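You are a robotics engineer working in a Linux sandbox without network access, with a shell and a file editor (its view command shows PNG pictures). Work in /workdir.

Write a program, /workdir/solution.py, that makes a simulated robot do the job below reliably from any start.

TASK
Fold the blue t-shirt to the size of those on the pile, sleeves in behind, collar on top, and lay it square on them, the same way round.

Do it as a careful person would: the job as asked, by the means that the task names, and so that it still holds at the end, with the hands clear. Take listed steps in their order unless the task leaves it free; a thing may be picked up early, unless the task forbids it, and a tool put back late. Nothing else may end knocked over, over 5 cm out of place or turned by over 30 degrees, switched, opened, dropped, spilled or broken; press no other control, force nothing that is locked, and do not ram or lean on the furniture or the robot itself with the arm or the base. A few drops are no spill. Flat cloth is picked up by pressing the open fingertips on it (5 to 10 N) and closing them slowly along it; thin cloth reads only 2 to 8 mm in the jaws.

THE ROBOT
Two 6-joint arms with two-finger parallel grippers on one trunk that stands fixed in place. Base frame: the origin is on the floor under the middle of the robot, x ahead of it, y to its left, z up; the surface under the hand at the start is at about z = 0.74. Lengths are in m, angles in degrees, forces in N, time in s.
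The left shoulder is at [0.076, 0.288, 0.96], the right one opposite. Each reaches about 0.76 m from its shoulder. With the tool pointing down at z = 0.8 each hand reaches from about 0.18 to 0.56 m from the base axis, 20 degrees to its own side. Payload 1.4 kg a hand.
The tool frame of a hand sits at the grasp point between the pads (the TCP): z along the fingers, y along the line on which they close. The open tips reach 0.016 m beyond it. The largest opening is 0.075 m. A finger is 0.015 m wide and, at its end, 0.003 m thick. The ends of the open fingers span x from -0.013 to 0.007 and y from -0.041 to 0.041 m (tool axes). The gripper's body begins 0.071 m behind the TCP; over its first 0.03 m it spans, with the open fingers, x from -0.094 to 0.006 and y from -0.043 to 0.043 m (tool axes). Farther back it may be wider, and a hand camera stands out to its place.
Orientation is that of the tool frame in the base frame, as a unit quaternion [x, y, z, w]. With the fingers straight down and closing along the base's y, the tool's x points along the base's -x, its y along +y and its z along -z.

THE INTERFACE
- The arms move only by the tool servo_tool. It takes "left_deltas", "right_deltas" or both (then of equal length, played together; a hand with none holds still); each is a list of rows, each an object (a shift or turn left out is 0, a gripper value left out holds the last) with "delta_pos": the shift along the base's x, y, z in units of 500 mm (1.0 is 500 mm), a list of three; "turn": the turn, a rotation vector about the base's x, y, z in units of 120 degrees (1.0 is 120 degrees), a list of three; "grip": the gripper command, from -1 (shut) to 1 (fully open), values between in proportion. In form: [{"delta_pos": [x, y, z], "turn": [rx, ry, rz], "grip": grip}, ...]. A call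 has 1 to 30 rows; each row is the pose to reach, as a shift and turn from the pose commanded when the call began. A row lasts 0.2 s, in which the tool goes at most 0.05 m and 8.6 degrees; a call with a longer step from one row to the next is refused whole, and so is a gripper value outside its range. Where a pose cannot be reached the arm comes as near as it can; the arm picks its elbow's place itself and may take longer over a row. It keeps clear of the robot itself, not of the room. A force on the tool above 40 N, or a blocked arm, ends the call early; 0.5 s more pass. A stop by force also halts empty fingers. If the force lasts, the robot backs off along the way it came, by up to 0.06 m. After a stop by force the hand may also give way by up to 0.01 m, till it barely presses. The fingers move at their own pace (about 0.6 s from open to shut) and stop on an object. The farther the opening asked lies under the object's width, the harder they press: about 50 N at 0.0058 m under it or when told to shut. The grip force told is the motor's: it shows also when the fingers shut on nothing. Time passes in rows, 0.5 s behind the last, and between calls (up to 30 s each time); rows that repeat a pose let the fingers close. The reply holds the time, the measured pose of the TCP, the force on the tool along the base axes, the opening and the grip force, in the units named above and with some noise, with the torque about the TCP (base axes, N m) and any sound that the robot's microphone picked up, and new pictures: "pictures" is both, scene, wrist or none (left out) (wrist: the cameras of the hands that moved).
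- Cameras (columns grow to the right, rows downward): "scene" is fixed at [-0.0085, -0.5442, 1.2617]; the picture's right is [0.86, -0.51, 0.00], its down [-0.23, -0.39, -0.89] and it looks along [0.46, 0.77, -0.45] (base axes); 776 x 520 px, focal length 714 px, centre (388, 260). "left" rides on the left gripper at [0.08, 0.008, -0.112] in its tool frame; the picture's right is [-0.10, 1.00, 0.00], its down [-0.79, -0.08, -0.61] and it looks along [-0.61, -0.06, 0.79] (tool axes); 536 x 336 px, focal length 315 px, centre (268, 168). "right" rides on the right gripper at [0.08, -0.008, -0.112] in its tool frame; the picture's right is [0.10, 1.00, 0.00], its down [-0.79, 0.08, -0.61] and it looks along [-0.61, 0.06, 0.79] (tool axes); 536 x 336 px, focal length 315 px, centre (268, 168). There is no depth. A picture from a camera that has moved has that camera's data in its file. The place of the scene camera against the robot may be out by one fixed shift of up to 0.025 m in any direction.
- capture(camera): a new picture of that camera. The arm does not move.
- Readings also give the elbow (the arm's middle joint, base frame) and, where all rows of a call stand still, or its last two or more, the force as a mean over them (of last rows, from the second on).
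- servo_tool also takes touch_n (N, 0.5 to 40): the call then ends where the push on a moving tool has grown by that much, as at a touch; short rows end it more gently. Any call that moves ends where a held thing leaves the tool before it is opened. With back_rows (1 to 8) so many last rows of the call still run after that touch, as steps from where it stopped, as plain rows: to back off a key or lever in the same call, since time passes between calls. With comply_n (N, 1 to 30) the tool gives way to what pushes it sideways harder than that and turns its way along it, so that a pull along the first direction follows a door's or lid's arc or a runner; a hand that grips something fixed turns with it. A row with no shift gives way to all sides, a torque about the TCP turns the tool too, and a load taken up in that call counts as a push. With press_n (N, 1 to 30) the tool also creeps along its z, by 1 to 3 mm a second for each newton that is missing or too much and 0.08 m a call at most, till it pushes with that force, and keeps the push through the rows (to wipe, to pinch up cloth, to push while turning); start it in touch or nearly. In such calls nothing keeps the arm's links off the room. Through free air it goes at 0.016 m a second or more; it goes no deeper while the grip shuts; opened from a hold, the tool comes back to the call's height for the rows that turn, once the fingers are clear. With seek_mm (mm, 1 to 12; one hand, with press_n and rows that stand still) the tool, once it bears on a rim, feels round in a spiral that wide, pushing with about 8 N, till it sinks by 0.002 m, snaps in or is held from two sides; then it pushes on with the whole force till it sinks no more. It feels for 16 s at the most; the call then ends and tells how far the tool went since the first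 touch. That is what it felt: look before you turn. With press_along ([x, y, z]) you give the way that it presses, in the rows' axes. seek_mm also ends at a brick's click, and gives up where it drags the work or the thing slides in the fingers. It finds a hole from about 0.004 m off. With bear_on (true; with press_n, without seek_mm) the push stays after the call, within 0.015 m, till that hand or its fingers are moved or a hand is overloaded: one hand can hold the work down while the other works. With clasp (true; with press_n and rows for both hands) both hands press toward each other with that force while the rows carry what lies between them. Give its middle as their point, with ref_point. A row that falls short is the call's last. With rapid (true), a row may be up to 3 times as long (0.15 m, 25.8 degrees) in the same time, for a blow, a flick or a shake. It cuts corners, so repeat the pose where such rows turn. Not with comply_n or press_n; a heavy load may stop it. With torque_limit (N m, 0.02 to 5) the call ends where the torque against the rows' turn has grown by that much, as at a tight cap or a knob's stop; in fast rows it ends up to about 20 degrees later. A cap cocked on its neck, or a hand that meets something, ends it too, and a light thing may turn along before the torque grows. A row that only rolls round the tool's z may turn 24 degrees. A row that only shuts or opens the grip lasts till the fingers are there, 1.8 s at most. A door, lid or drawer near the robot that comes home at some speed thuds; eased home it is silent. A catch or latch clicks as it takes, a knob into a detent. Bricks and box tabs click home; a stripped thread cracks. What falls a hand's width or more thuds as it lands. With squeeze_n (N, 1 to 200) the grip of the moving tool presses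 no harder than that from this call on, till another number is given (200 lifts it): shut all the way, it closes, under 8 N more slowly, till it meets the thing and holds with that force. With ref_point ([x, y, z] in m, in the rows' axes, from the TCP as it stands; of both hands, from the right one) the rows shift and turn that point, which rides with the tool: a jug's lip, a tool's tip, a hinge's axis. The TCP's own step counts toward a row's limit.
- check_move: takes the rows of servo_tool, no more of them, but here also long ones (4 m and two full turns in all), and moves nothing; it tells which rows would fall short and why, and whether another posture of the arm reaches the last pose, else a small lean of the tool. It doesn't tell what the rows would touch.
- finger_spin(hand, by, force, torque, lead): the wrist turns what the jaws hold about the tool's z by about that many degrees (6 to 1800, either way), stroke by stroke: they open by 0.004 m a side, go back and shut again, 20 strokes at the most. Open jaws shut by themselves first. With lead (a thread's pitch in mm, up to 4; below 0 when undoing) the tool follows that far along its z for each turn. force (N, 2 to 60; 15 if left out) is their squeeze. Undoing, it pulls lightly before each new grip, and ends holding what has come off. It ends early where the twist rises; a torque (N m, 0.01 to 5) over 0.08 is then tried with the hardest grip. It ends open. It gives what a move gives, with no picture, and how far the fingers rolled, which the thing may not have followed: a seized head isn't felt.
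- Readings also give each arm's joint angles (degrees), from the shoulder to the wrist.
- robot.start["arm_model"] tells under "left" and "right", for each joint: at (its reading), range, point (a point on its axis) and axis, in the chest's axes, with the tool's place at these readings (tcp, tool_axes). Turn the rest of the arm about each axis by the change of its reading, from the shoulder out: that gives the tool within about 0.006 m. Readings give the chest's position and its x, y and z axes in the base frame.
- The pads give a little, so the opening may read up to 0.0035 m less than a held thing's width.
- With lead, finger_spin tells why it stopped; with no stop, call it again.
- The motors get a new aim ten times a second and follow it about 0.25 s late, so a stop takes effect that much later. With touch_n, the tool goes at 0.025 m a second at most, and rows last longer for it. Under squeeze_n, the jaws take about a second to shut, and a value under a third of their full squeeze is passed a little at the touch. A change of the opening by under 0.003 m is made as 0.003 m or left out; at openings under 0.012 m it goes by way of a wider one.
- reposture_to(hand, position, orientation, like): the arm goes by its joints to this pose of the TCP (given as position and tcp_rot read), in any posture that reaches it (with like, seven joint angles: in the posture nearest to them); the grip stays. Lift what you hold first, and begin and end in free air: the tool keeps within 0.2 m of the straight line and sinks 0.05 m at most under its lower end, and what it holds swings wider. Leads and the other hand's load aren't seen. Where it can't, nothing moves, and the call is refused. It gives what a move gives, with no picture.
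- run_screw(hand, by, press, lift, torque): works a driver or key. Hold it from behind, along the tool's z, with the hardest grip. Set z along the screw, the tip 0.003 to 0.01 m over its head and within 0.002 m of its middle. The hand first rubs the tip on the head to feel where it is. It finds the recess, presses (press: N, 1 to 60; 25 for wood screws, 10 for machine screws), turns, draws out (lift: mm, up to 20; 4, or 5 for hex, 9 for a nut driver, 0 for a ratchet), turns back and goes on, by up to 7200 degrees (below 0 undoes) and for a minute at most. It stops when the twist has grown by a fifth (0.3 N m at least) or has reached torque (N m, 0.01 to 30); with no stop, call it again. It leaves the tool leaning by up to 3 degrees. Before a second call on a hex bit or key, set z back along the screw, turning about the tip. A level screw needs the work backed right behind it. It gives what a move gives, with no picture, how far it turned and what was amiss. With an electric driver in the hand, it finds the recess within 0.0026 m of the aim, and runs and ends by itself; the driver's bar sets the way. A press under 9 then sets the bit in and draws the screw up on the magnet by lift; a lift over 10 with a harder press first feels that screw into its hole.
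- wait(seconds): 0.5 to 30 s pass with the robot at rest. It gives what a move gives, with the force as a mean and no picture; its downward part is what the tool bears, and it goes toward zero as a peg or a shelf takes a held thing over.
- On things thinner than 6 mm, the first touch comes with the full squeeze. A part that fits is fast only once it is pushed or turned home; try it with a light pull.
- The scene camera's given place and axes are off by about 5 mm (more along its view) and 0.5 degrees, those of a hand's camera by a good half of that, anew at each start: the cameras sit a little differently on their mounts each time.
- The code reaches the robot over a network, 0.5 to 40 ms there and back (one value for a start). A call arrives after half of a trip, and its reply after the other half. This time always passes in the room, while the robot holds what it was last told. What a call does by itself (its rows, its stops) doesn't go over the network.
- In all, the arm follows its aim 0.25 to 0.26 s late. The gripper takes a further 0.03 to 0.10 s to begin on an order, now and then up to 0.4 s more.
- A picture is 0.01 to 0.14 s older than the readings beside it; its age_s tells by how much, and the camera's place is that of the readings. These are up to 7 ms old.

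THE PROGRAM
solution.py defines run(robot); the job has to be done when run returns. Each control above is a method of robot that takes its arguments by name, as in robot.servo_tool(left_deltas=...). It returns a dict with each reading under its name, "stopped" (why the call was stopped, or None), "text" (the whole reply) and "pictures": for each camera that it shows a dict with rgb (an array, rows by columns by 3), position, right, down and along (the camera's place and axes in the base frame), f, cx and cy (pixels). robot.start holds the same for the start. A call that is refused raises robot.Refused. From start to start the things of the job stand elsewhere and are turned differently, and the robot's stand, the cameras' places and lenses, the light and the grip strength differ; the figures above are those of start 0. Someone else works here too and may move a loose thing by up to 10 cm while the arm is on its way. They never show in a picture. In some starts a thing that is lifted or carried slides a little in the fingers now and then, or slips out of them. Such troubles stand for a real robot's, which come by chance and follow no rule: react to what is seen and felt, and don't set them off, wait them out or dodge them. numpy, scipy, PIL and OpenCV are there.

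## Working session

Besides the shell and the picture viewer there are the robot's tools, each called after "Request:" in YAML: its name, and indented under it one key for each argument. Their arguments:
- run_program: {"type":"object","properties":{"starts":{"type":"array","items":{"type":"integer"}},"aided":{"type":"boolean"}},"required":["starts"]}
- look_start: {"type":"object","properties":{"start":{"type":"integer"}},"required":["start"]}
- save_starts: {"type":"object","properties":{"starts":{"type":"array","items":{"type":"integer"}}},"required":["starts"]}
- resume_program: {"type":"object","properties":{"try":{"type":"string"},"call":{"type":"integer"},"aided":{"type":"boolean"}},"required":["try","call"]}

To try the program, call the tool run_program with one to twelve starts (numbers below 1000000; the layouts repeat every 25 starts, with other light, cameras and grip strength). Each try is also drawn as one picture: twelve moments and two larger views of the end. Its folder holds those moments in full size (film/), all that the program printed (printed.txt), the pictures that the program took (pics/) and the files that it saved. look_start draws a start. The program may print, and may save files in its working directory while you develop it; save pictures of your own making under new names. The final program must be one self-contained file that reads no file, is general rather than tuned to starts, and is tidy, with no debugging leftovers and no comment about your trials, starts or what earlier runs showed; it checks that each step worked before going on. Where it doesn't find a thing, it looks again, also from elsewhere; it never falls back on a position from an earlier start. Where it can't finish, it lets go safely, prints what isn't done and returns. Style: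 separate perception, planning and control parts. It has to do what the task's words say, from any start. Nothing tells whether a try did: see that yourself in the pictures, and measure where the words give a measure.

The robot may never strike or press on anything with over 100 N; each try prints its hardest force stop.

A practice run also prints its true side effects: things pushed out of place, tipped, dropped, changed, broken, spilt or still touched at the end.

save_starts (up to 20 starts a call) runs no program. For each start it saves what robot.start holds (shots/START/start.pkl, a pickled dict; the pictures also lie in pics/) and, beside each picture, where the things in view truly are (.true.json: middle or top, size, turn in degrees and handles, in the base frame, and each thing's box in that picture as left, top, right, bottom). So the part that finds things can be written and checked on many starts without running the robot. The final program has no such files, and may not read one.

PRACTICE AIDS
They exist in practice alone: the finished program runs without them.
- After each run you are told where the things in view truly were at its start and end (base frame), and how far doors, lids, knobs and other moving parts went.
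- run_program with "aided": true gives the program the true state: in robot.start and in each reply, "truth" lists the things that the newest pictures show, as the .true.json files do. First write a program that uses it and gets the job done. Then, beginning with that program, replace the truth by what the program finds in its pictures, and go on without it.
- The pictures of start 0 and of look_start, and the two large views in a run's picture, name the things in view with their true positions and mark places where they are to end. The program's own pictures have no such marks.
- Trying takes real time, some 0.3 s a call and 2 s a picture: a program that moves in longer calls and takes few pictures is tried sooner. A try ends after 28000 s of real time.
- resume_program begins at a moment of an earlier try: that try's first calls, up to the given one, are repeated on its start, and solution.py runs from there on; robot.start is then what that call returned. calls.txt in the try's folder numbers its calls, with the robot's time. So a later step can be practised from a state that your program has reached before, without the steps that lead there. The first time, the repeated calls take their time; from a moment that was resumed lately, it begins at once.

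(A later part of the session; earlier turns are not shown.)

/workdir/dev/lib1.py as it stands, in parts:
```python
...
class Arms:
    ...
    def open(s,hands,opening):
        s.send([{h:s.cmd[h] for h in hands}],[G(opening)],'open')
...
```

```bash
cd /workdir; ls; ls dev; cat dev/lib1.py
```

```text
dev
log.txt
pics
runs
shots
solution.py
start0
v
c1.py
common.py
e1.py
e10.py
e11.py
e12.py
e13.py
e14.py
e15.py
e16.py
e2.py
e3.py
e4.py
e5.py
e6.py
e7.py
e8.py
e9.py
kin.py
lib0.py
lib1.py
mont.py
r1.py
r2.py
r3.py
r4.py
sum.sh
top.py
views.py
zoom.py
import os, sys, time, pickle
import numpy as np, cv2
from scipy.spatial.transform import Rotation
np.set_printoptions(suppress=True,linewidth=200,precision=3)
def log(*a):
    with open('log.txt','a') as f: print(*a,file=f)
TABLE=0.74; UP=np.array([0,0,1.]); HANDS=('left','right'); DOWN=np.diag([-1.,1,-1])
SHOULDER={'left':np.array([0.06,0.3,0.96]),'right':np.array([0.06,-0.3,0.96])}
STIFF=np.array([80,72,80,20,30,30.])
TIP=0.016
def heading(a): return np.array([np.cos(np.radians(a)),np.sin(np.radians(a))])
def left_of(d): return np.array([-d[1],d[0]])
def bearing(d): return np.degrees(np.arctan2(d[1],d[0]))
def attitude(yaw,tilt=(0,0)):
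    return Rotation.from_rotvec([tilt[1],-tilt[0],0],degrees=True).as_matrix()@Rotation.from_euler('z',yaw,degrees=True).as_matrix()@DOWN
def pose(xy,h,yaw,tilt=(0,0)): return np.array([xy[0],xy[1],TABLE+h]),attitude(yaw,tilt)
def chain(hand,tip,rot):
    base=SHOULDER[hand]; z=rot[:,2]
    wrist=tip-0.0435*rot[:,0]-(0.1667+TIP)*z
    az=np.arctan2(wrist[1]-base[1],wrist[0]-base[0]); e=np.array([np.cos(az),np.sin(az),0]); n=np.array([-e[1],e[0],0])
    phi=np.arctan2(z@e,z[2])%(2*np.pi); d=np.sin(phi)*e+np.cos(phi)*UP
    j4=wrist-0.0738*d; j2=base+0.02*e; r,zz=(j4-j2)@e,(j4-j2)[2]; D=np.hypot(r,zz); L1,L2=0.264,0.2523
    b=np.arccos(np.clip((D*D-L1*L1-L2*L2)/(2*L1*L2),-1,1))
    q2=np.arctan2(r,zz)-np.arctan2(L2*np.sin(b),L1+L2*np.cos(b)); q3=b+np.radians(13.77)
    a5=np.cross(d,n); q6=np.arctan2(np.cross(a5,-rot[:,0])@z,a5@-rot[:,0])
    q=np.degrees([az,q2,q3,phi-q2-q3,np.arcsin(z@n),q6])
    return q,D,np.array([base,j2,j2+L1*(np.sin(q2)*e+np.cos(q2)*UP),j4,wrist,wrist]),np.array([UP,n,n,n,a5,z])
def reachable(hand,tip,rot):
    q,D,_,_=chain(hand,tip,rot)
    return D<0.503 and q[3]<83 and q[2]<170
def give(hand,tip,rot):
    _,_,P,A=chain(hand,tip,rot); J=np.cross(A,tip-P); dq=J[:,2]/STIFF
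    return J.T@dq,A.T@dq
def eased(hand,path):
    need=[];ax=[]
    for tip,rot in path:
        n=chain(hand,tip,rot)[3][1]
        for t in range(0,61,2):
            if reachable(hand,tip,Rotation.from_rotvec(-n*np.radians(t)).as_matrix()@rot): break
        need.append(t); ax.append(n)
    need=np.array(need,float); i=np.arange(len(need))
    need=(need[None,:]-3*np.abs(i[:,None]-i[None,:])).max(1)
    if need.max()>0: log('   ease',hand,need.astype(int))
    return [(tip,Rotation.from_rotvec(-n*np.radians(t)).as_matrix()@rot) for (tip,rot),t,n in zip(path,need,ax)]
def unwound(hand,path):
    over=np.array([chain(hand,*p)[0][5] for p in path]); sign=np.sign(over[np.abs(over).argmax()])
    need=np.maximum(over*sign-108,0); i=np.arange(len(need))
    need=(need[None,:]-3*np.abs(i[:,None]-i[None,:])).max(1)
    if need.max()>0: log('   unwind',hand,need.astype(int))
    return [(tip,rot@Rotation.from_euler('z',-sign*t,degrees=True).as_matrix()) for (tip,rot),t in zip(path,need)]
def turn_between(a,b): return Rotation.from_matrix(b@a.T).as_rotvec(degrees=True)
def steps(a,b,step,astep):
    return max(1,*[int(np.ceil(max(np.linalg.norm(a[h][0]-b[h][0])/step,np.linalg.norm(turn_between(a[h][1],b[h][1]))/astep))) for h in b])
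def line(a,b,step=0.035,astep=7):
    n=steps(a,b,step,astep)
    return [{h:(a[h][0]+(b[h][0]-a[h][0])*i/n,Rotation.from_rotvec(turn_between(a[h][1],b[h][1])*i/n,degrees=True).as_matrix()@a[h][1]) for h in b} for i in range(1,n+1)]
def sweep(f,keys,step=0.03,astep=7):
    out=[]
    for a,b in zip(keys[:-1],keys[1:]):
        a=np.array(a,float);b=np.array(b,float); n=steps(f(a),f(b),step,astep)
        out+=[f(a+(b-a)*i/n) for i in range(1,n+1)]
    return out
def ease(path):
    cols={h:unwound(h,eased(h,[p[h] for p in path])) for h in path[0]}
    return [{h:cols[h][i] for h in cols} for i in range(len(path))]
def report(path,tag):
    for h in path[0]:
        Q=np.array([chain(h,*p[h])[0] for p in path]); D=max(chain(h,*p[h])[1] for p in path)
        log(tag,h,'n',len(Q),'min',Q.min(0).round(),'max',Q.max(0).round(),'D %.3f'%D)
def G(w): return 2*w/0.075-1
def lifted(p,dz): return {h:(t+UP*dz,r) for h,(t,r) in p.items()}
class Arms:
    def __init__(s,robot):
        s.robot=robot; s.last=robot.start; s.t0=time.time(); s.cmd={h:s.measured(h) for h in HANDS}; s.n=0
    def measured(s,h):
        rot=Rotation.from_quat(s.last[h+'_tcp_rot']).as_matrix()
        return np.array(s.last[h+'_position'])+TIP*rot[:,2],rot
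    def force(s,h): return np.array(s.last.get(h+'_mean force',s.last[h+'_wrist_force']))
    def gap(s,h): return s.last[h+'_finger_gap']
    def show(s,tag,hs):
        L=s.last
        log('[%s] #%d t=%.1f wall=%.0f'%(tag,s.n,L['time_s'],time.time()-s.t0))
        for h in hs:
            p,Rm=s.measured(h)
            log('    ',h[0],p,'err',((p-s.cmd[h][0])*1000).round(0),turn_between(s.cmd[h][1],Rm).round(0),'F',s.force(h).round(1),'gap',s.gap(h),L[h+'_grasp_force'])
        for l in L['text'].split('\n'):
            if not l.startswith(('left_','right_','chest','time_s','left joints allow','right joints allow','pictures','stops so')): log('     >>',l)
    def deltas(s,path,grips=None):
        a={}
        for h in path[0]:
            t0,r0=s.cmd[h]; rows=[]
            for i,p in enumerate(path):
                t,r=p[h]
                row={'delta_pos':((t-TIP*r[:,2]-t0+TIP*r0[:,2])/0.5).tolist(),'turn':(turn_between(r0,r)/120).tolist()}
                if grips is not None: row['grip']=float(grips[i])
                rows.append(row)
            a[h+'_deltas']=rows
        return a
    def send(s,path,grips=None,tag='',**kw):
        s.last=s.robot.servo_tool(**s.deltas(path,grips),**kw); s.n+=1
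        s.cmd.update(path[-1]); s.show(tag,path[0])
        ok=not(s.last['stopped'] or 'out of reach' in s.last['text'])
        if not ok: s.cmd.update({h:s.measured(h) for h in path[0]})
        return ok
    def play(s,path,opening=None,hold=0,tag='',pictures=None,**kw):
        rows=[]; cur=s.cmd
        for p in ease(path): rows+=line(cur,p,0.045,8); cur=p
        rows+=[rows[-1]]*hold
        for i in range(0,len(rows),30):
            part=rows[i:i+30]; k=dict(kw)
            if pictures and i+30>=len(rows): k['pictures']=pictures
            if not s.send(part,None if opening is None else [G(opening)]*len(part),tag,**k): return False
        return True
    def go(s,*goals,step=0.04,**kw):
        path=[];cur=s.cmd
        for g in goals: path+=line(cur,g,step); cur=g
        return s.play(path,**kw)
    def check(s,path,tag=''):
        path=ease(path); report(path,tag)
        for i in range(0,len(path),30):
            try: log('CHECK',tag,i,s.robot.check_move(**s.deltas(path[i:i+30]))['text'][:700])
            except s.robot.Refused as e: log('CHECK refused',tag,e)
    def pressed(s,goal,force):
        out={}
        for h,(t,r) in goal.items():
            dx,dr=give(h,t,r); out[h]=(t-dx*force[h],Rotation.from_rotvec(-dr*force[h]).as_matrix()@r)
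        return out
    def pinch(s,goal,opening,force=7,pictures=None,**kw):
        goal={h:(t+UP*max(0.007*-r[2,0],0.013*r[2,0]),r) for h,(t,r) in goal.items()}
        want={h:force for h in goal}
        path=line(s.cmd,lifted(goal,0.02),0.03)+line(lifted(goal,0.02),goal,0.007)+line(goal,s.pressed(goal,want),0.007)
        s.send(path+[path[-1]]*3,[G(opening)]*(len(path)+3),'press')
        for k in range(2):
            F={h:s.force(h)[2] for h in goal}
            if all(f>force-1.5 for f in F.values()): break
            want={h:want[h]+np.clip(force-F[h],0,4) for h in goal}
            path=line(s.cmd,s.pressed(goal,want),0.007); s.send(path+[path[-1]]*3,None,'press+')
        at=s.pressed(goal,want); n=8
        if not s.send([lifted(at,0.0003*(i%2)) for i in range(n)],[G(opening*(1-(i+1)/n)) for i in range(n)],'close',**({'pictures':pictures} if pictures else {}),**kw):
            s.send(line(s.cmd,at,0.01),None,'again'); s.send([at],[-1],'shut')
    def open(s,hands,opening):
        s.send([{h:s.cmd[h] for h in hands}],[G(opening)],'open')
    def truth(s):
        for o in s.last.get('truth') or []:
            if 'blue' in o['name']: log('   TRUTH',o['own_corners'],o['neck'],o['top_z']); return np.array(o['own_corners'])[:,:2],np.array(o['neck'])[:2]
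def pair(k):
    return {'left':pose(k[0:2],k[2],k[3],k[4:6]),'right':pose(k[6:8],k[8],k[9],k[10:12])}
def pitch_for(hand,xy,yaw,least=0,h0=0):
    for t in range(least,56):
        if all(reachable(hand,*pose(xy,h0+h,yaw,t*heading(yaw))) for h in(-0.03,0.04)): break
    return t*heading(yaw)
def plough(r,d,track,opening=0.02,pictures=None):
    now={h:r.cmd[h] for h in d}
    r.open(d,opening)
    at=lambda s,z:{h:(np.array([*(t[:2]+s*d[h]),TABLE+z]),R) for h,(t,R) in now.items()}
    outs=[at(*a) for a in track]
    r.go(*outs,step=0.012,tag='plough'); r.go(lifted(outs[-1],0.06),tag='away')
def slide(r,path,force,opening=0.0,tag='slide'):
    path=ease(path); want={h:force for h in path[0]}
    g=path[0]
    r.go(lifted(g,0.08),opening=opening,tag='above')
    down=line(r.cmd,lifted(g,0.02),0.03)+line(lifted(g,0.02),g,0.007)+line(g,r.pressed(g,want),0.007)
    r.send(down+[down[-1]]*2,None,'press')
    rows=[r.pressed(p,want) for p in path]
    out=[];cur=r.cmd
    for p in rows: out+=line(cur,p,0.045,8); cur=p
    out+=[out[-1]]*2
    for i in range(0,len(out),30): r.send(out[i:i+30],None,tag)
    up=line(r.cmd,path[-1],0.015)+line(path[-1],lifted(path[-1],0.06),0.03)
    r.send(up,None,'up')
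def viewpoint(hand,target,height=0.40,ray=43):
    target=np.array([target[0],target[1],TABLE]); base=SHOULDER[hand]; best=None
    az=bearing(target-base); a=np.radians(ray); side=1 if hand=='right' else -1
    for back in np.arange(0,0.4,0.03):
        for rel in(90,75,60,45,30):
            yaw=az+side*rel
            eye=target+height*UP-back*np.array([*heading(az),0]); d=(target-eye)/np.linalg.norm(target-eye)
            y=np.array([*left_of(heading(yaw)),0]); y-=d*(y@d); y/=np.linalg.norm(y); w=np.cross(y,d)
            rot=np.column_stack([np.cos(a)*w-np.sin(a)*d,y,np.sin(a)*w+np.cos(a)*d])
            tip=eye-rot@[0.08,0,-0.128]
            if reachable(hand,tip,rot) and abs(chain(hand,tip,rot)[0][5])<108: return tip,rot
def things(r,*names):
    out={}
    for o in r.last.get('truth') or []:
        for n in names:
            if n in o['name']: out[n]=o
    return out
def run(robot):
    import traceback
    try: main(robot)
    except Exception: log(traceback.format_exc()); print('EXC')
```

```bash
cd /workdir; cat dev/e16.py; cat dev/common.py; cat dev/top.py; cat dev/views.py
```

```text
PARK={'left':pose((0.27,0.3),0.24,-10,(10,0)),'right':pose((0.27,-0.3),0.24,0,(10,0))}
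PH=0.042
def stance(hand,xy,yaw,least=0,most=35):
    for off in sorted(range(-40,41,5),key=abs):
        for t in range(least,most+1):
            if all(reachable(hand,*pose(xy,h,yaw+off,t*heading(yaw+off))) for h in(-0.025,0.04)): return off,t
def cross(k):
    x,y,A,h,half,ol,pl,orr,pr,lean=k
    c=np.array([x,y]); u=heading(A); v=left_of(u); a,b=A-90+ol,A+90+orr
    return {'left':pose(c+half*v,h,a,pl*heading(a)+lean*u),'right':pose(c-half*v,h,b,pr*heading(b)+lean*u)}
def planH(M,th,S,A,V):
    v=left_of(heading(th)); w=V['wH']; u=heading(A)
    ol,pl=stance('left',M+w*v,th-90,10); orr,pr=stance('right',M-w*v,th+90,10); log('stance',ol,pl,orr,pr)
    K=lambda s,h,lean:[*(S+s*u),A,h,w+0.003,0,10,-10,12,lean]
    k0=[*M,th,0,w,ol,pl,orr,pr,0]; k1=[*M,th,0.05,w+0.002,ol,pl,orr,pr,0]; k2=[*M,th,0.24,w+0.003,ol,pl,orr,pr,10]
    return [k0,k1,k2,K(0.21,0.24,20)],[K(0.21,0.24,20),K(0.19,0.19,25),K(0.10,0.10,25),K(0.04,0.045,20),K(0,0.022,10)]
def ridge(k):
    x,y,A,h,half,ol,orr,pl,pr,ll,lr,dz=k
    c=np.array([x,y]); u=heading(A); v=left_of(u)
    return {'left':pose(c+half*u,h-dz/2,A+ol,pl*heading(A+ol)-ll*v),'right':pose(c-half*u,h+dz/2,A+orr,pr*heading(A+orr)+lr*v)}
def planF(c,A,P,B,V):
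    u=heading(B); v=left_of(u); W=V['W']; hf=V['hf']; dz=V['dz']; ex=V['ex']
    F=P+(V['uF']-0.117)*u+0.075*v
    ol=-10; pl=stance('left',c+hf*heading(A),A+ol,5)[1]; orr,pr=stance('right',c-hf*heading(A),A,28,40); log('stanceF',pl,orr,pr)
    K=lambda d,h,dz,ll=20,lr=15:[*(F-d*v),B,h+PH,hf+0.002,-20,0,5,8,ll,lr,dz]
    k0=[*c,A,0,hf,ol,orr,pl,pr,0,0,0]; k1=list(k0); k1[3]=0.05; k2=list(k0); k2[3]=0.36; k2[9]=k2[10]=10; k2[4]+=0.002
    top=K(0.03-ex,0.345,dz); R=W+0.015; m=V['arc']
    return [k0,k1,k2,top],[top,K(0.03-ex,0.325,dz),K(R-ex,W,dz)]+[K(R,W,dz)]*(ex>0)+[K(R*(1-m),W*m+0.005,0),K(0.025,0.045,0,20,10),K(0,0.026,0,20,5)]
def one(k): return {'right':pose(k[:2],k[2],k[3],k[4:6])}
HALF=np.array([(0,0.165),(0,-0.165),(0.03,-0.205),(0.125,-0.24),(0.19,-0.137),(0.19,0.137),(0.125,0.24),(0.03,0.205),(0,0.165)])
HALF=np.vstack([np.linspace(a,b,12) for a,b in zip(HALF[:-1],HALF[1:])])
def places(px):
    best=None
    for Y in np.arange(-0.22,-0.08,0.01):
        dL=np.hypot(px+0.065-0.06,Y-0.105-0.3)
        for A in range(25,56,5):
            u=heading(A); v=left_of(u); pts=HALF[:,:1]*u+HALF[:,1:]*v
            for Sx in np.arange(0.34,0.5,0.01):
                if Sx+0.143*v[0]-0.05*u[0]<0.255 or Sx+0.02*u[0]+0.088*v[0]-0.135*u[0]<0.22: continue
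                inside=pts[:,0]+Sx<px+0.135
                Sy=Y+0.11-(pts[inside,1].min() if inside.any() else 0)
                S=np.array([Sx,Sy]); dH=np.linalg.norm(S+0.2*u-0.143*v-SHOULDER['right'][:2])
                cost=Sy+pts[:,1].max()+4*max(0,dH-0.68)+4*max(0,dL-0.67)+0.0005*abs(A-40)
                if best is None or cost<best[0]: best=(cost,S,A,Y,dH,dL,Sy+pts[:,1].max())
    log('places',px,best); return best[1:4]
def push(r,P,Y,side):
    K=lambda y,h:one([P[0],y,h,-90*side,0,8*side]); y=lambda c:c-side*(0.095+0.004)
    mid={'right':pose((0.36,-0.25),0.22,0,(10,0))}
    r.go(mid,K(y(P[1])-0.03*side,0.15),K(y(P[1])-0.03*side,0.03),opening=0.075,tag='above'); r.go(K(y(P[1])-0.03*side,0.011),step=0.01,hold=1,tag='down')
    r.go(K(y(Y),0.011),step=0.018,hold=1,tag='push'); r.go(K(y(Y)-0.025*side,0.02),K(y(Y)-0.03*side,0.16),mid)
def pile(r,tag):
    t=things(r,'pink','cream'); log(tag,{k:(o['centre'][:2],o['yaw']) for k,o in t.items()}); return np.array(t['pink']['centre'][:2]),t['pink']['yaw']+90
PILES={15:(0.327,-0.535),7:(0.377,-0.485),0:(0.327,-0.485),14:(0.427,-0.385),3:(0.377,-0.335),6:(0.377,-0.385),2:(0.327,-0.385)}
BASE=dict(wH=0.143,opH=0.06,uH=0.22,W=0.165,hf=0.077,uF=0.097,vF=0.09,opF=0.065,dz=0.03,ex=0,arc=0.55)
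VAR={53:{},128:dict(arc=0.65),153:dict(dz=0.015,ex=0.04),178:dict(dz=0,ex=0.06,arc=0.62),15:dict(arc=0.62),14:dict(W=0.175,arc=0.62),7:dict(dz=0.02,W=0.17),6:dict(dz=0.045,W=0.17,arc=0.62)}
def main(robot):
    st=int(os.getcwd().split('start')[-1].split('_')[0])
    V={**BASE,**VAR.get(st,{})}; log('VAR',VAR.get(st))
    r=Arms(robot); c,neck=r.truth(); hem=(c[0]+c[1])/2; th=bearing(neck-hem); P0=np.array(PILES[st%25])
    S,A,Y=places(P0[0])
    ka,kb=planH(hem+V['uH']*heading(th),th,S,A,V); g=cross(ka[0])
    r.go(lifted(g,0.15),lifted(g,0.04),opening=V['opH'],tag='above'); r.pinch(g,V['opH'])
    if not r.play(sweep(cross,ka),hold=2,tag='hang',opening=0): return
    if not r.play(sweep(cross,kb,0.025),hold=1,tag='lay'): return
    u=heading(A); v=left_of(u)
    plough(r,{h:-u for h in HANDS},[(0.02,0.018),(0.035,0.009),(0.05,0.009)])
    r.go(lifted(r.cmd,0.12))
    r.go({'right':PARK['right'],'left':viewpoint('left',S+0.11*u,0.42)},opening=0.075)
    push(r,P0+[0.004,0],Y,1)
    r.go({'right':viewpoint('right',(P0[0],Y),0.36),'left':r.cmd['left']},hold=1,pictures='both',tag='look1'); c,neck=r.truth(); P,B=pile(r,'pile')
    log('neck',(neck-S)@u,(neck-S)@v); r.go({'right':PARK['right']})
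    ka,kb=planF(neck-(0.434-V['uH']-0.004-V['uF'])*u+V['vF']*v,A,P,B,V); g=ridge(ka[0])
    r.go({'left':lifted(g,0.15)['left']},opening=V['opF']); r.go(lifted(g,0.15),lifted(g,0.04),opening=V['opF'],tag='above'); r.pinch(lifted(g,0.003),V['opF'])
    if not r.play(sweep(ridge,ka),hold=5,tag='hang',opening=0,pictures='scene'): return
    if not r.play(sweep(ridge,kb[:-3],0.02),tag='lay',pictures='scene'): return
    if not r.play(sweep(ridge,kb[-4:],0.02),hold=1,tag='lay',pictures='scene'): return
    v=left_of(heading(B))
    plough(r,{h:v for h in HANDS},[(0.02,PH+0.021),(0.035,PH+0.012),(0.06,PH+0.012)])
    r.go(lifted(r.cmd,0.1)); r.go({'left':PARK['left']},opening=0.075)
    r.go({'right':viewpoint('right',P,0.40)},opening=0.075,hold=1,pictures='both',tag='look2'); r.truth(); P,B=pile(r,'pile')
    push(r,P+[0.004,0],P0[1],-1)
    r.go({'right':viewpoint('right',P0,0.40)},hold=1,pictures='both',tag='look3'); r.truth(); pile(r,'pile')
if __name__=='__main__':
    for px in(0.327,0.377,0.427):
        S,A,Y=places(px); th=8; u=heading(A)
        ka,kb=planH(np.array([0.24,0.0])+0.218*heading(th),th,S,A,BASE)
        report(ease([cross(ka[0])]+sweep(cross,ka)+sweep(cross,kb)),'H')
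        ka,kb=planF(S+0.09*u+0.09*left_of(u),A,np.array([px,Y]),0,BASE)
        report(ease([ridge(ka[0])]+sweep(ridge,ka)+sweep(ridge,kb)),'F')
        log([viewpoint('right',(px,y),z) is not None for y,z in((Y,0.36),(Y,0.4),(-0.335,0.4),(-0.535,0.4))],viewpoint('left',S+0.11*u,0.42) is not None)
import json,pickle,numpy as np,cv2
def load(i):
    s=pickle.load(open(f'/workdir/shots/{i}/start.pkl','rb'))
    t=json.load(open(f'/workdir/shots/{i}/pics/000_scene.true.json'))['things']
    return s,{o['name']:o for o in t}
def project(p,P):
    d=np.asarray(P,float)-np.asarray(p['position'])
    z=d@np.asarray(p['along'])
    return np.stack([p['cx']+p['f']*(d@np.asarray(p['right']))/z,p['cy']+p['f']*(d@np.asarray(p['down']))/z],-1),z
def shirt_pose(o):
    c=np.array(o['centre'][:2]); n=np.array(o['neck'][:2]); d=n-c
    return c,np.arctan2(d[1],d[0])
def rect(p,origin,ang,ur,vr,res,z=0.742):
    u=np.arange(ur[1],ur[0],-res); v=np.arange(vr[1],vr[0],-res)
    U,V=np.meshgrid(u,v,indexing='ij')
    X=origin[0]+U*np.cos(ang)-V*np.sin(ang); Y=origin[1]+U*np.sin(ang)+V*np.cos(ang)
    px,zz=project(p,np.stack([X,Y,np.full_like(X,z)],-1))
    px[zz<0.01]=-10
    return cv2.remap(np.ascontiguousarray(p['rgb']),px[...,0].astype('f4')-0.5,px[...,1].astype('f4')-0.5,cv2.INTER_LINEAR)
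def loadpic(path):
    p=json.load(open(path[:-4]+'.json')); p['rgb']=cv2.imread(path)[...,::-1].copy(); return p
def grid(im,ur,vr,res,step=0.05):
    im=im.copy(); ov=im.copy()
    for u in np.arange(np.ceil(ur[0]/step)*step,ur[1],step): cv2.line(ov,(0,int((ur[1]-u)/res)),(5000,int((ur[1]-u)/res)),(255,255,255),1)
    for v in np.arange(np.ceil(vr[0]/step)*step,vr[1],step): cv2.line(ov,(int((vr[1]-v)/res),0),(int((vr[1]-v)/res),5000),(255,255,255),1)
    return cv2.addWeighted(im,0.7,ov,0.3,0)
def tile(ims,cols):
    ims=list(ims)+[ims[0]*0]*(-len(ims)%cols)
    return np.vstack([np.hstack(ims[k:k+cols]) for k in range(0,len(ims),cols)])
"""top.py RUN cam idx x y ang z size starts... : rectified view round (x,y), grid 2.5 cm ticks, nominal 0.189x0.229 box about the blue blob"""
import sys,glob,numpy as np,cv2
sys.path.insert(0,'/workdir/dev'); from common import *
run,cam=sys.argv[1:3]; idxs=[int(i) for i in sys.argv[3].split(',')]; x,y,ang,z,size=map(float,sys.argv[4:9]); ims=[]
N=390
for s in sys.argv[9:]:
  for idx in idxs:
    fs=sorted(glob.glob(f'/workdir/runs/{run}_start{s}/pics/*_{cam}.png'))
    try: p=loadpic(fs[idx])
    except IndexError: ims.append(np.zeros((N,N,3),'u1')); continue
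    res=size/N; im=np.ascontiguousarray(rect(p,(x,y),np.radians(ang),(-size/2,size/2),(-size/2,size/2),res,z)[:N,:N,::-1])
    f=im.astype(float); m=((f[...,0]>1.25*f[...,2]+8)&(f[...,0]>1.1*f[...,1])).astype('u1')
    m=cv2.morphologyEx(m,cv2.MORPH_OPEN,np.ones((3,3),'u1')); cs=cv2.findContours(m,cv2.RETR_EXTERNAL,cv2.CHAIN_APPROX_NONE)[0]
    t=''
    if cs:
        c=max(cs,key=cv2.contourArea); R=cv2.minAreaRect(c); cv2.polylines(im,[cv2.boxPoints(R).astype(int)],True,(0,0,255),1); t='%.3f x %.3f'%tuple(sorted(np.array(R[1])*res))
    cv2.putText(im,f'{s} {t}',(3,16),0,0.55,(0,255,255),2); cv2.line(im,(5,N-8),(5+int(0.1/res),N-8),(255,255,255),2); ims.append(im)
cv2.imwrite('/workdir/v/a.png',tile(ims,min(len(ims),4 if len(ims)!=6 else 3)))
"""top-down rectified views from the wrist cameras (nominal calibration): rows = starts, cols = chosen picture sets"""
import sys,glob,re,numpy as np,cv2
sys.path.insert(0,'/workdir/dev'); from common import *
run=sys.argv[1]; idx=[int(i) for i in sys.argv[2].split(',')]; cams=sys.argv[3].split(','); w=int(sys.argv[4]); starts=sys.argv[5:]
ims=[]
for s in starts:
    for i in idx:
        for cam in cams:
            fs=sorted(glob.glob(f'/workdir/runs/{run}_start{s}/pics/*_{cam}.png'))
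            try: f=fs[i]; im=cv2.imread(f)
            except IndexError: f='none'; im=np.zeros((336,536,3),'u1')
            if cam!='scene': im=im[::-1,::-1]
            im=cv2.resize(im,(w,int(w*336/536)),interpolation=cv2.INTER_AREA); cv2.putText(im,f'{s} {f.split("/")[-1][:-4]}',(3,14),0,0.5,(0,255,255),1); ims.append(im)
n=len(idx)*len(cams)
cv2.imwrite('/workdir/v/a.png',tile(ims,n if n>=3 else n*(4//n)))
```

```bash
cd /workdir; python - <<'E'
import re
s=open('dev/e16.py').read()
s=s.replace("for A in range(25,56,5):","for A in range(35,51,5):").replace("for Sx in np.arange(0.34,0.5,0.01):","for Sx in np.arange(0.37,0.425,0.01):").replace("np.arange(-0.22,-0.08,0.01)","np.arange(-0.19,-0.12,0.01)")
open('dev/e16.py','w').write(s)
E
cat dev/lib1.py dev/e16.py > solution.py; rm -f log.txt; python solution.py; cat log.txt
```

```text
places 0.327 (np.float64(0.223950024150536), array([ 0.41 , -0.031]), 50, np.float64(-0.16999999999999998), np.float64(0.6744673665290272), np.float64(0.6639646074904896), np.float64(0.218950024150536))
stance 0 10 0 10
   ease right [ 0  0  0  0  0  0  0  2  5  8 11 14 17 20 23 26 29 32 29 26 23 20 17 14 11  8  5  2  0  0]
   unwind right [0 0 0 0 0 0 0 0 0 0 0 0 0 0 0 0 0 0 0 0 0 0 0 0 0 0 0 0 0 1]
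H left n 30 min [-50.  13.  79.  26.  -9.  -9.] max [-20.  42. 115.  69.  25.  62.] D 0.435
H right n 30 min [  19.   24.   42.   22.    6. -108.] max [ 28.  54.  81.  65.  23. -71.] D 0.501
stanceF 5 0 28
   ease left [ 0  0  0  0  0  0  0  0  0  2  5  8 11 14 14 14 14 14 16 18 20 23 26 28 25 24 24 24 24 24 26 26 28 25 22 19 16 13 10  7  4  1  0]
   ease right [ 0  0  0  0  0  0  0  0  0  0  0  0  1  4  4  4  4  6  8 10 12 14 16 18 15 12  9  6  3  0  0  0  0  0  0  0  0  0  0  0  0  0  0]
F left n 43 min [-56.  20.  40.  32. -12. -57.] max [-15.  57.  90.  82.   4. -26.] D 0.503
F right n 43 min [ -7. -21.  43.   3.  -2.  -6.] max [ 49.  39. 140.  83.  16.  45.] D 0.500
[True, True, True, True] True
places 0.377 (np.float64(0.39752126931684056), array([0.41 , 0.027]), 50, np.float64(-0.14999999999999997), np.float64(0.7049936224185502), np.float64(0.6737573747277279), np.float64(0.2775172807317284))
stance 0 10 0 10
   ease right [ 0  0  0  0  0  0  1  4  7 10 13 16 19 22 25 28 31 34 37 40 37 34 31 28 25 22 19 16 13 10  7  4]
H left n 32 min [-43.   9.  79.  20.  -9.  -2.] max [-12.  42. 127.  69.  23.  62.] D 0.435
H right n 32 min [  26.   21.   45.    8.    6. -103.] max [ 32.  56.  86.  63.  21. -71.] D 0.497
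stanceF 5 0 28
   ease left [ 0  0  0  0  0  0  0  0  0  2  5  8 11 14 14 14 14 14 16 18 21 24 27 30 32 30 28 28 28 28 28 28 30 32 29 26 23 20 17 14 11  8  5  2]
   ease right [ 0  0  0  0  0  0  0  0  0  0  1  4  7 10 10  8  8  8  8 10 10 12 14 16 16 13 10  7  4  1  0  0  0  0  0  0  0  0  0  0  0  0  0  0]
F left n 44 min [-51.  17.  40.  27. -14. -49.] max [ -7.  57.  95.  83.   4. -21.] D 0.503
F right n 44 min [ -1. -10.  41.  10.  -2.   0.] max [ 54.  46. 129.  83.  15.  41.] D 0.502
[True, True, True, True] True
places 0.427 (np.float64(0.5830258419465788), array([0.38 , 0.081]), 35, np.float64(-0.18), np.float64(0.6806583059675897), np.float64(0.7272200492285674), np.float64(0.34901242116195075))
stance 0 10 0 10
   ease right [ 0  0  0  0  0  0  0  0  2  5  8 11 14 17 20 23 26 29 32 29 26 23 20 17 14 11  8  5  2  0  0]
H left n 31 min [-30.   5.  79.  10.  -9.  25.] max [ -4.  42. 143.  69.  15.  62.] D 0.435
H right n 31 min [ 26.  27.  45.  13.   6. -80.] max [ 34.  54.  90.  68.  12. -71.] D 0.497
stanceF 5 0 28
   ease left [ 0  0  0  0  0  0  0  0  3  6  9 12 15 18 18 18 18 18 20 22 24 27 30 33 36 39 42 40 38 38 38 40 40 42 44 46 43 40 37 34 31 28 25 22 19 16]
   ease right [ 0  0  0  0  0  0  0  0  1  4  7 10 13 16 16 14 12 12 10 10 10 10 12 14 14 16 18 15 12  9  6  3  0  0  0  0  0  0  0  0  0  0  0  0  0  0]
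F left n 46 min [-50.  19.  40.   9. -14. -31.] max [ -1.  64.  89.  81.   3. -20.] D 0.503
F right n 46 min [ -7.  -1.  41.  23. -12.  -6.] max [ 61.  57. 121.  83.  16.  32.] D 0.502
[True, True, True, True] True
```

Request:
run_program:
  starts: [53,128,153,178,15,14,7,6]
  aided: true

```text
start 53: the program ran to its end; ended at 117 s after 35 calls; force stops 0; side effects: none; picture: runs/023_start53/film.png
truly, at the start (base frame, m): blue t-shirt middle [0.513, 0.104, 0.742], its own corners (two of the hem, then the upper outer ends) [[0.233, 0.159, 0.742], [0.371, -0.144, 0.742], [0.722, -0.078, 0.743], [0.512, 0.381, 0.743]], the middle of its top edge [0.697, 0.188, 0.742], 100% lying open; folded pink t-shirt middle [0.377, -0.335, 0.771], turned -89.0 degrees; folded cream t-shirt middle [0.387, -0.331, 0.75], turned -91.0 degrees; red oak leaf middle [0.332, 0.52, 0.753], turned -90.0 degrees; leaf rest middle [0.375, 0.52, 0.746], turned -90.0 degrees; green salal leaf middle [0.247, 0.52, 0.753], turned -90.0 degrees; yellow beech leaf middle [0.417, 0.52, 0.753], turned -90.0 degrees; press lid middle [0.502, 0.52, 0.758], turned -90.0 degrees
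truly, at the end (base frame, m): blue t-shirt middle [0.349, -0.323, 0.789], its own corners (two of the hem, then the upper outer ends) [[0.444, -0.306, 0.783], [0.408, -0.375, 0.783], [0.366, -0.333, 0.783], [0.365, -0.358, 0.791]], the middle of its top edge [0.469, -0.327, 0.783], 32% lying open; folded pink t-shirt middle [0.384, -0.339, 0.771], turned -94.0 degrees; folded cream t-shirt middle [0.392, -0.338, 0.75], turned -96.0 degrees; green salal leaf middle [0.247, 0.52, 0.753], turned -90.0 degrees; red oak leaf middle [0.332, 0.52, 0.753], turned -90.0 degrees; leaf rest middle [0.375, 0.52, 0.746], turned -90.0 degrees

start 128: the program ran to its end; ended at 122 s after 35 calls; force stops 0; side effects: none; picture: runs/023_start128/film.png
truly, at the start (base frame, m): blue t-shirt middle [0.513, 0.104, 0.742], its own corners (two of the hem, then the upper outer ends) [[0.233, 0.159, 0.742], [0.371, -0.144, 0.742], [0.722, -0.078, 0.743], [0.512, 0.381, 0.743]], the middle of its top edge [0.697, 0.188, 0.742], 100% lying open; folded pink t-shirt middle [0.377, -0.335, 0.771], turned -89.0 degrees; folded cream t-shirt middle [0.387, -0.331, 0.75], turned -91.0 degrees; red oak leaf middle [0.332, 0.52, 0.753], turned -90.0 degrees; green salal leaf middle [0.247, 0.52, 0.753], turned -90.0 degrees; leaf rest middle [0.375, 0.52, 0.746], turned -90.0 degrees; yellow beech leaf middle [0.417, 0.52, 0.753], turned -90.0 degrees; press lid middle [0.502, 0.52, 0.758], turned -90.0 degrees
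truly, at the end (base frame, m): blue t-shirt middle [0.355, -0.32, 0.788], its own corners (two of the hem, then the upper outer ends) [[0.45, -0.307, 0.783], [0.426, -0.373, 0.783], [0.368, -0.336, 0.783], [0.378, -0.349, 0.787]], the middle of its top edge [0.475, -0.318, 0.786], 33% lying open; folded pink t-shirt middle [0.385, -0.34, 0.771], turned -93.0 degrees; folded cream t-shirt middle [0.394, -0.337, 0.75], turned -93.0 degrees; green salal leaf middle [0.247, 0.52, 0.753], turned -90.0 degrees; red oak leaf middle [0.332, 0.52, 0.753], turned -90.0 degrees; leaf rest middle [0.375, 0.52, 0.746], turned -90.0 degrees

start 153: the program ran to its end; ended at 118 s after 35 calls; force stops 0; side effects: none; picture: runs/023_start153/film.png
truly, at the start (base frame, m): blue t-shirt middle [0.513, 0.104, 0.742], its own corners (two of the hem, then the upper outer ends) [[0.233, 0.159, 0.742], [0.371, -0.144, 0.742], [0.722, -0.078, 0.743], [0.512, 0.381, 0.743]], the middle of its top edge [0.697, 0.188, 0.742], 100% lying open; folded pink t-shirt middle [0.377, -0.335, 0.771], turned -89.0 degrees; folded cream t-shirt middle [0.387, -0.331, 0.75], turned -91.0 degrees; red oak leaf middle [0.332, 0.52, 0.753], turned -90.0 degrees; leaf rest middle [0.375, 0.52, 0.746], turned -90.0 degrees; green salal leaf middle [0.247, 0.52, 0.753], turned -90.0 degrees; press lid middle [0.502, 0.52, 0.758], turned -90.0 degrees
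truly, at the end (base frame, m): blue t-shirt middle [0.357, -0.314, 0.794], its own corners (two of the hem, then the upper outer ends) [[0.428, -0.306, 0.793], [0.433, -0.322, 0.787], [0.414, -0.283, 0.782], [0.367, -0.363, 0.794]], the middle of its top edge [0.473, -0.33, 0.783], 28% lying open; folded pink t-shirt middle [0.386, -0.335, 0.771], turned -95.0 degrees; folded cream t-shirt middle [0.393, -0.338, 0.75], turned -96.0 degrees; green salal leaf middle [0.247, 0.52, 0.753], turned -90.0 degrees; red oak leaf middle [0.332, 0.52, 0.753], turned -90.0 degrees; leaf rest middle [0.375, 0.52, 0.746], turned -90.0 degrees; press lid middle [0.502, 0.52, 0.758], turned -90.0 degrees

start 178: the program ran to its end; ended at 18 s after 4 calls; force stops 0; side effects: tee is still touched; picture: runs/023_start178/film.png
truly, at the start (base frame, m): blue t-shirt middle [0.513, 0.104, 0.742], its own corners (two of the hem, then the upper outer ends) [[0.233, 0.159, 0.742], [0.371, -0.144, 0.742], [0.722, -0.078, 0.743], [0.512, 0.381, 0.743]], the middle of its top edge [0.697, 0.188, 0.742], 100% lying open; folded pink t-shirt middle [0.377, -0.335, 0.771], turned -89.0 degrees; folded cream t-shirt middle [0.387, -0.33, 0.75], turned -91.0 degrees; red oak leaf middle [0.332, 0.52, 0.753], turned -90.0 degrees; leaf rest middle [0.374, 0.52, 0.746], turned -90.0 degrees; yellow beech leaf middle [0.417, 0.52, 0.753], turned -90.0 degrees; green salal leaf middle [0.247, 0.52, 0.753], turned -90.0 degrees; press lid middle [0.502, 0.52, 0.758], turned -90.0 degrees
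truly, at the end (base frame, m): blue t-shirt middle [0.473, 0.152, 0.791], its own corners (two of the hem, then the upper outer ends) [[0.358, 0.256, 0.751], [0.395, 0.002, 0.743], [0.607, -0.037, 0.742], [0.423, 0.283, 0.777]], the middle of its top edge [0.571, 0.227, 0.742], 45% lying open; yellow beech leaf middle [0.417, 0.52, 0.753], turned -90.0 degrees; press lid middle [0.502, 0.52, 0.758], turned -90.0 degrees; leaf rest middle [0.374, 0.52, 0.746], turned -90.0 degrees; red oak leaf middle [0.332, 0.52, 0.753], turned -90.0 degrees; folded pink t-shirt middle [0.377, -0.335, 0.771], turned -89.0 degrees; folded cream t-shirt middle [0.387, -0.33, 0.75], turned -91.0 degrees; green salal leaf middle [0.247, 0.52, 0.753], turned -90.0 degrees

start 15: the program ran to its end; ended at 120 s after 35 calls; force stops 0; side effects: none; picture: runs/023_start15/film.png
truly, at the start (base frame, m): blue t-shirt middle [0.445, -0.135, 0.742], its own corners (two of the hem, then the upper outer ends) [[0.186, -0.016, 0.742], [0.25, -0.343, 0.742], [0.607, -0.36, 0.743], [0.508, 0.135, 0.743]], the middle of its top edge [0.644, -0.095, 0.742], 100% lying open; folded pink t-shirt middle [0.327, -0.535, 0.771], turned -89.0 degrees; folded cream t-shirt middle [0.337, -0.531, 0.75], turned -91.0 degrees; red oak leaf middle [0.282, 0.32, 0.753], turned -90.0 degrees; leaf rest middle [0.325, 0.32, 0.746], turned -90.0 degrees; yellow beech leaf middle [0.367, 0.32, 0.753], turned -90.0 degrees; green salal leaf middle [0.197, 0.32, 0.753], turned -90.0 degrees; press lid middle [0.452, 0.32, 0.758], turned -90.0 degrees
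truly, at the end (base frame, m): blue t-shirt middle [0.269, -0.518, 0.79], its own corners (two of the hem, then the upper outer ends) [[0.373, -0.493, 0.783], [0.357, -0.542, 0.783], [0.265, -0.508, 0.782], [0.298, -0.555, 0.79]], the middle of its top edge [0.379, -0.499, 0.793], 29% lying open; folded pink t-shirt middle [0.304, -0.531, 0.771], turned -83.0 degrees; red oak leaf middle [0.282, 0.32, 0.753], turned -90.0 degrees; green salal leaf middle [0.197, 0.32, 0.753], turned -90.0 degrees; folded cream t-shirt middle [0.317, -0.519, 0.75], turned -87.0 degrees; leaf rest middle [0.325, 0.32, 0.746], turned -90.0 degrees; yellow beech leaf middle [0.367, 0.32, 0.753], turned -90.0 degrees; press lid middle [0.452, 0.32, 0.758], turned -90.0 degrees; press base middle [0.332, 0.53, 0.769], turned -90.0 degrees

start 14: the program ran to its end; ended at 123 s after 36 calls; force stops 0; side effects: none; picture: runs/023_start14/film.png
truly, at the start (base frame, m): blue t-shirt middle [0.524, 0.033, 0.742], its own corners (two of the hem, then the upper outer ends) [[0.298, 0.207, 0.742], [0.287, -0.126, 0.742], [0.63, -0.223, 0.743], [0.647, 0.281, 0.743]], the middle of its top edge [0.727, 0.026, 0.742], 100% lying open; red oak leaf middle [0.382, 0.47, 0.753], turned -90.0 degrees; green salal leaf middle [0.297, 0.47, 0.753], turned -90.0 degrees; folded pink t-shirt middle [0.427, -0.385, 0.771], turned -89.0 degrees; leaf rest middle [0.425, 0.47, 0.746], turned -90.0 degrees; folded cream t-shirt middle [0.437, -0.381, 0.75], turned -91.0 degrees; yellow beech leaf middle [0.467, 0.47, 0.753], turned -90.0 degrees; press lid middle [0.552, 0.47, 0.758], turned -90.0 degrees
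truly, at the end (base frame, m): blue t-shirt middle [0.406, -0.371, 0.791], its own corners (two of the hem, then the upper outer ends) [[0.534, -0.343, 0.783], [0.462, -0.392, 0.783], [0.374, -0.369, 0.783], [0.434, -0.416, 0.791]], the middle of its top edge [0.518, -0.359, 0.792], 30% lying open; folded cream t-shirt middle [0.438, -0.379, 0.75], turned -91.0 degrees; green salal leaf middle [0.297, 0.47, 0.753], turned -90.0 degrees; red oak leaf middle [0.382, 0.47, 0.753], turned -90.0 degrees; leaf rest middle [0.425, 0.47, 0.746], turned -90.0 degrees; yellow beech leaf middle [0.467, 0.47, 0.753], turned -90.0 degrees; press lid middle [0.552, 0.47, 0.758], turned -90.0 degrees
EXC

start 7: the program ran to its end; ended at 121 s after 35 calls; force stops 0; side effects: none; picture: runs/023_start7/film.png
truly, at the start (base frame, m): blue t-shirt middle [0.431, -0.103, 0.742], its own corners (two of the hem, then the upper outer ends) [[0.182, 0.036, 0.742], [0.22, -0.295, 0.742], [0.574, -0.341, 0.743], [0.516, 0.16, 0.743]], the middle of its top edge [0.633, -0.08, 0.742], 100% lying open; folded pink t-shirt middle [0.377, -0.485, 0.771], turned -89.0 degrees; folded cream t-shirt middle [0.387, -0.481, 0.75], turned -91.0 degrees; green salal leaf middle [0.247, 0.37, 0.753], turned -90.0 degrees; red oak leaf middle [0.332, 0.37, 0.753], turned -90.0 degrees; leaf rest middle [0.375, 0.37, 0.746], turned -90.0 degrees; yellow beech leaf middle [0.417, 0.37, 0.753], turned -90.0 degrees; press lid middle [0.502, 0.37, 0.758], turned -90.0 degrees
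truly, at the end (base frame, m): blue t-shirt middle [0.372, -0.472, 0.789], its own corners (two of the hem, then the upper outer ends) [[0.48, -0.427, 0.783], [0.446, -0.504, 0.783], [0.393, -0.464, 0.783], [0.381, -0.502, 0.79]], the middle of its top edge [0.491, -0.466, 0.785], 31% lying open; folded pink t-shirt middle [0.4, -0.489, 0.771], turned -91.0 degrees; green salal leaf middle [0.247, 0.37, 0.753], turned -90.0 degrees; red oak leaf middle [0.332, 0.37, 0.753], turned -90.0 degrees; folded cream t-shirt middle [0.406, -0.481, 0.75], turned -94.0 degrees; leaf rest middle [0.375, 0.37, 0.746], turned -90.0 degrees; yellow beech leaf middle [0.417, 0.37, 0.753], turned -90.0 degrees; press lid middle [0.502, 0.37, 0.758], turned -90.0 degrees

start 6: the program ran to its end; ended at 124 s after 35 calls; force stops 0; side effects: none; picture: runs/023_start6/film.png
truly, at the start (base frame, m): blue t-shirt middle [0.478, 0.039, 0.742], its own corners (two of the hem, then the upper outer ends) [[0.271, 0.236, 0.742], [0.226, -0.094, 0.742], [0.558, -0.226, 0.743], [0.626, 0.274, 0.743]], the middle of its top edge [0.679, 0.012, 0.742], 100% lying open; red oak leaf middle [0.332, 0.47, 0.753], turned -90.0 degrees; leaf rest middle [0.374, 0.47, 0.746], turned -90.0 degrees; yellow beech leaf middle [0.417, 0.47, 0.753], turned -90.0 degrees; green salal leaf middle [0.247, 0.47, 0.753], turned -90.0 degrees; press lid middle [0.502, 0.47, 0.758], turned -90.0 degrees; folded pink t-shirt middle [0.377, -0.385, 0.771], turned -89.0 degrees; folded cream t-shirt middle [0.387, -0.38, 0.75], turned -91.0 degrees
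truly, at the end (base frame, m): blue t-shirt middle [0.347, -0.367, 0.788], its own corners (two of the hem, then the upper outer ends) [[0.464, -0.367, 0.783], [0.394, -0.41, 0.783], [0.307, -0.381, 0.783], [0.38, -0.399, 0.794]], the middle of its top edge [0.462, -0.366, 0.79], 30% lying open; folded pink t-shirt middle [0.382, -0.389, 0.771], turned -91.0 degrees; green salal leaf middle [0.247, 0.47, 0.753], turned -90.0 degrees; red oak leaf middle [0.332, 0.47, 0.753], turned -90.0 degrees; leaf rest middle [0.374, 0.47, 0.746], turned -90.0 degrees; yellow beech leaf middle [0.417, 0.47, 0.753], turned -90.0 degrees; press lid middle [0.502, 0.47, 0.758], turned -90.0 degrees
```

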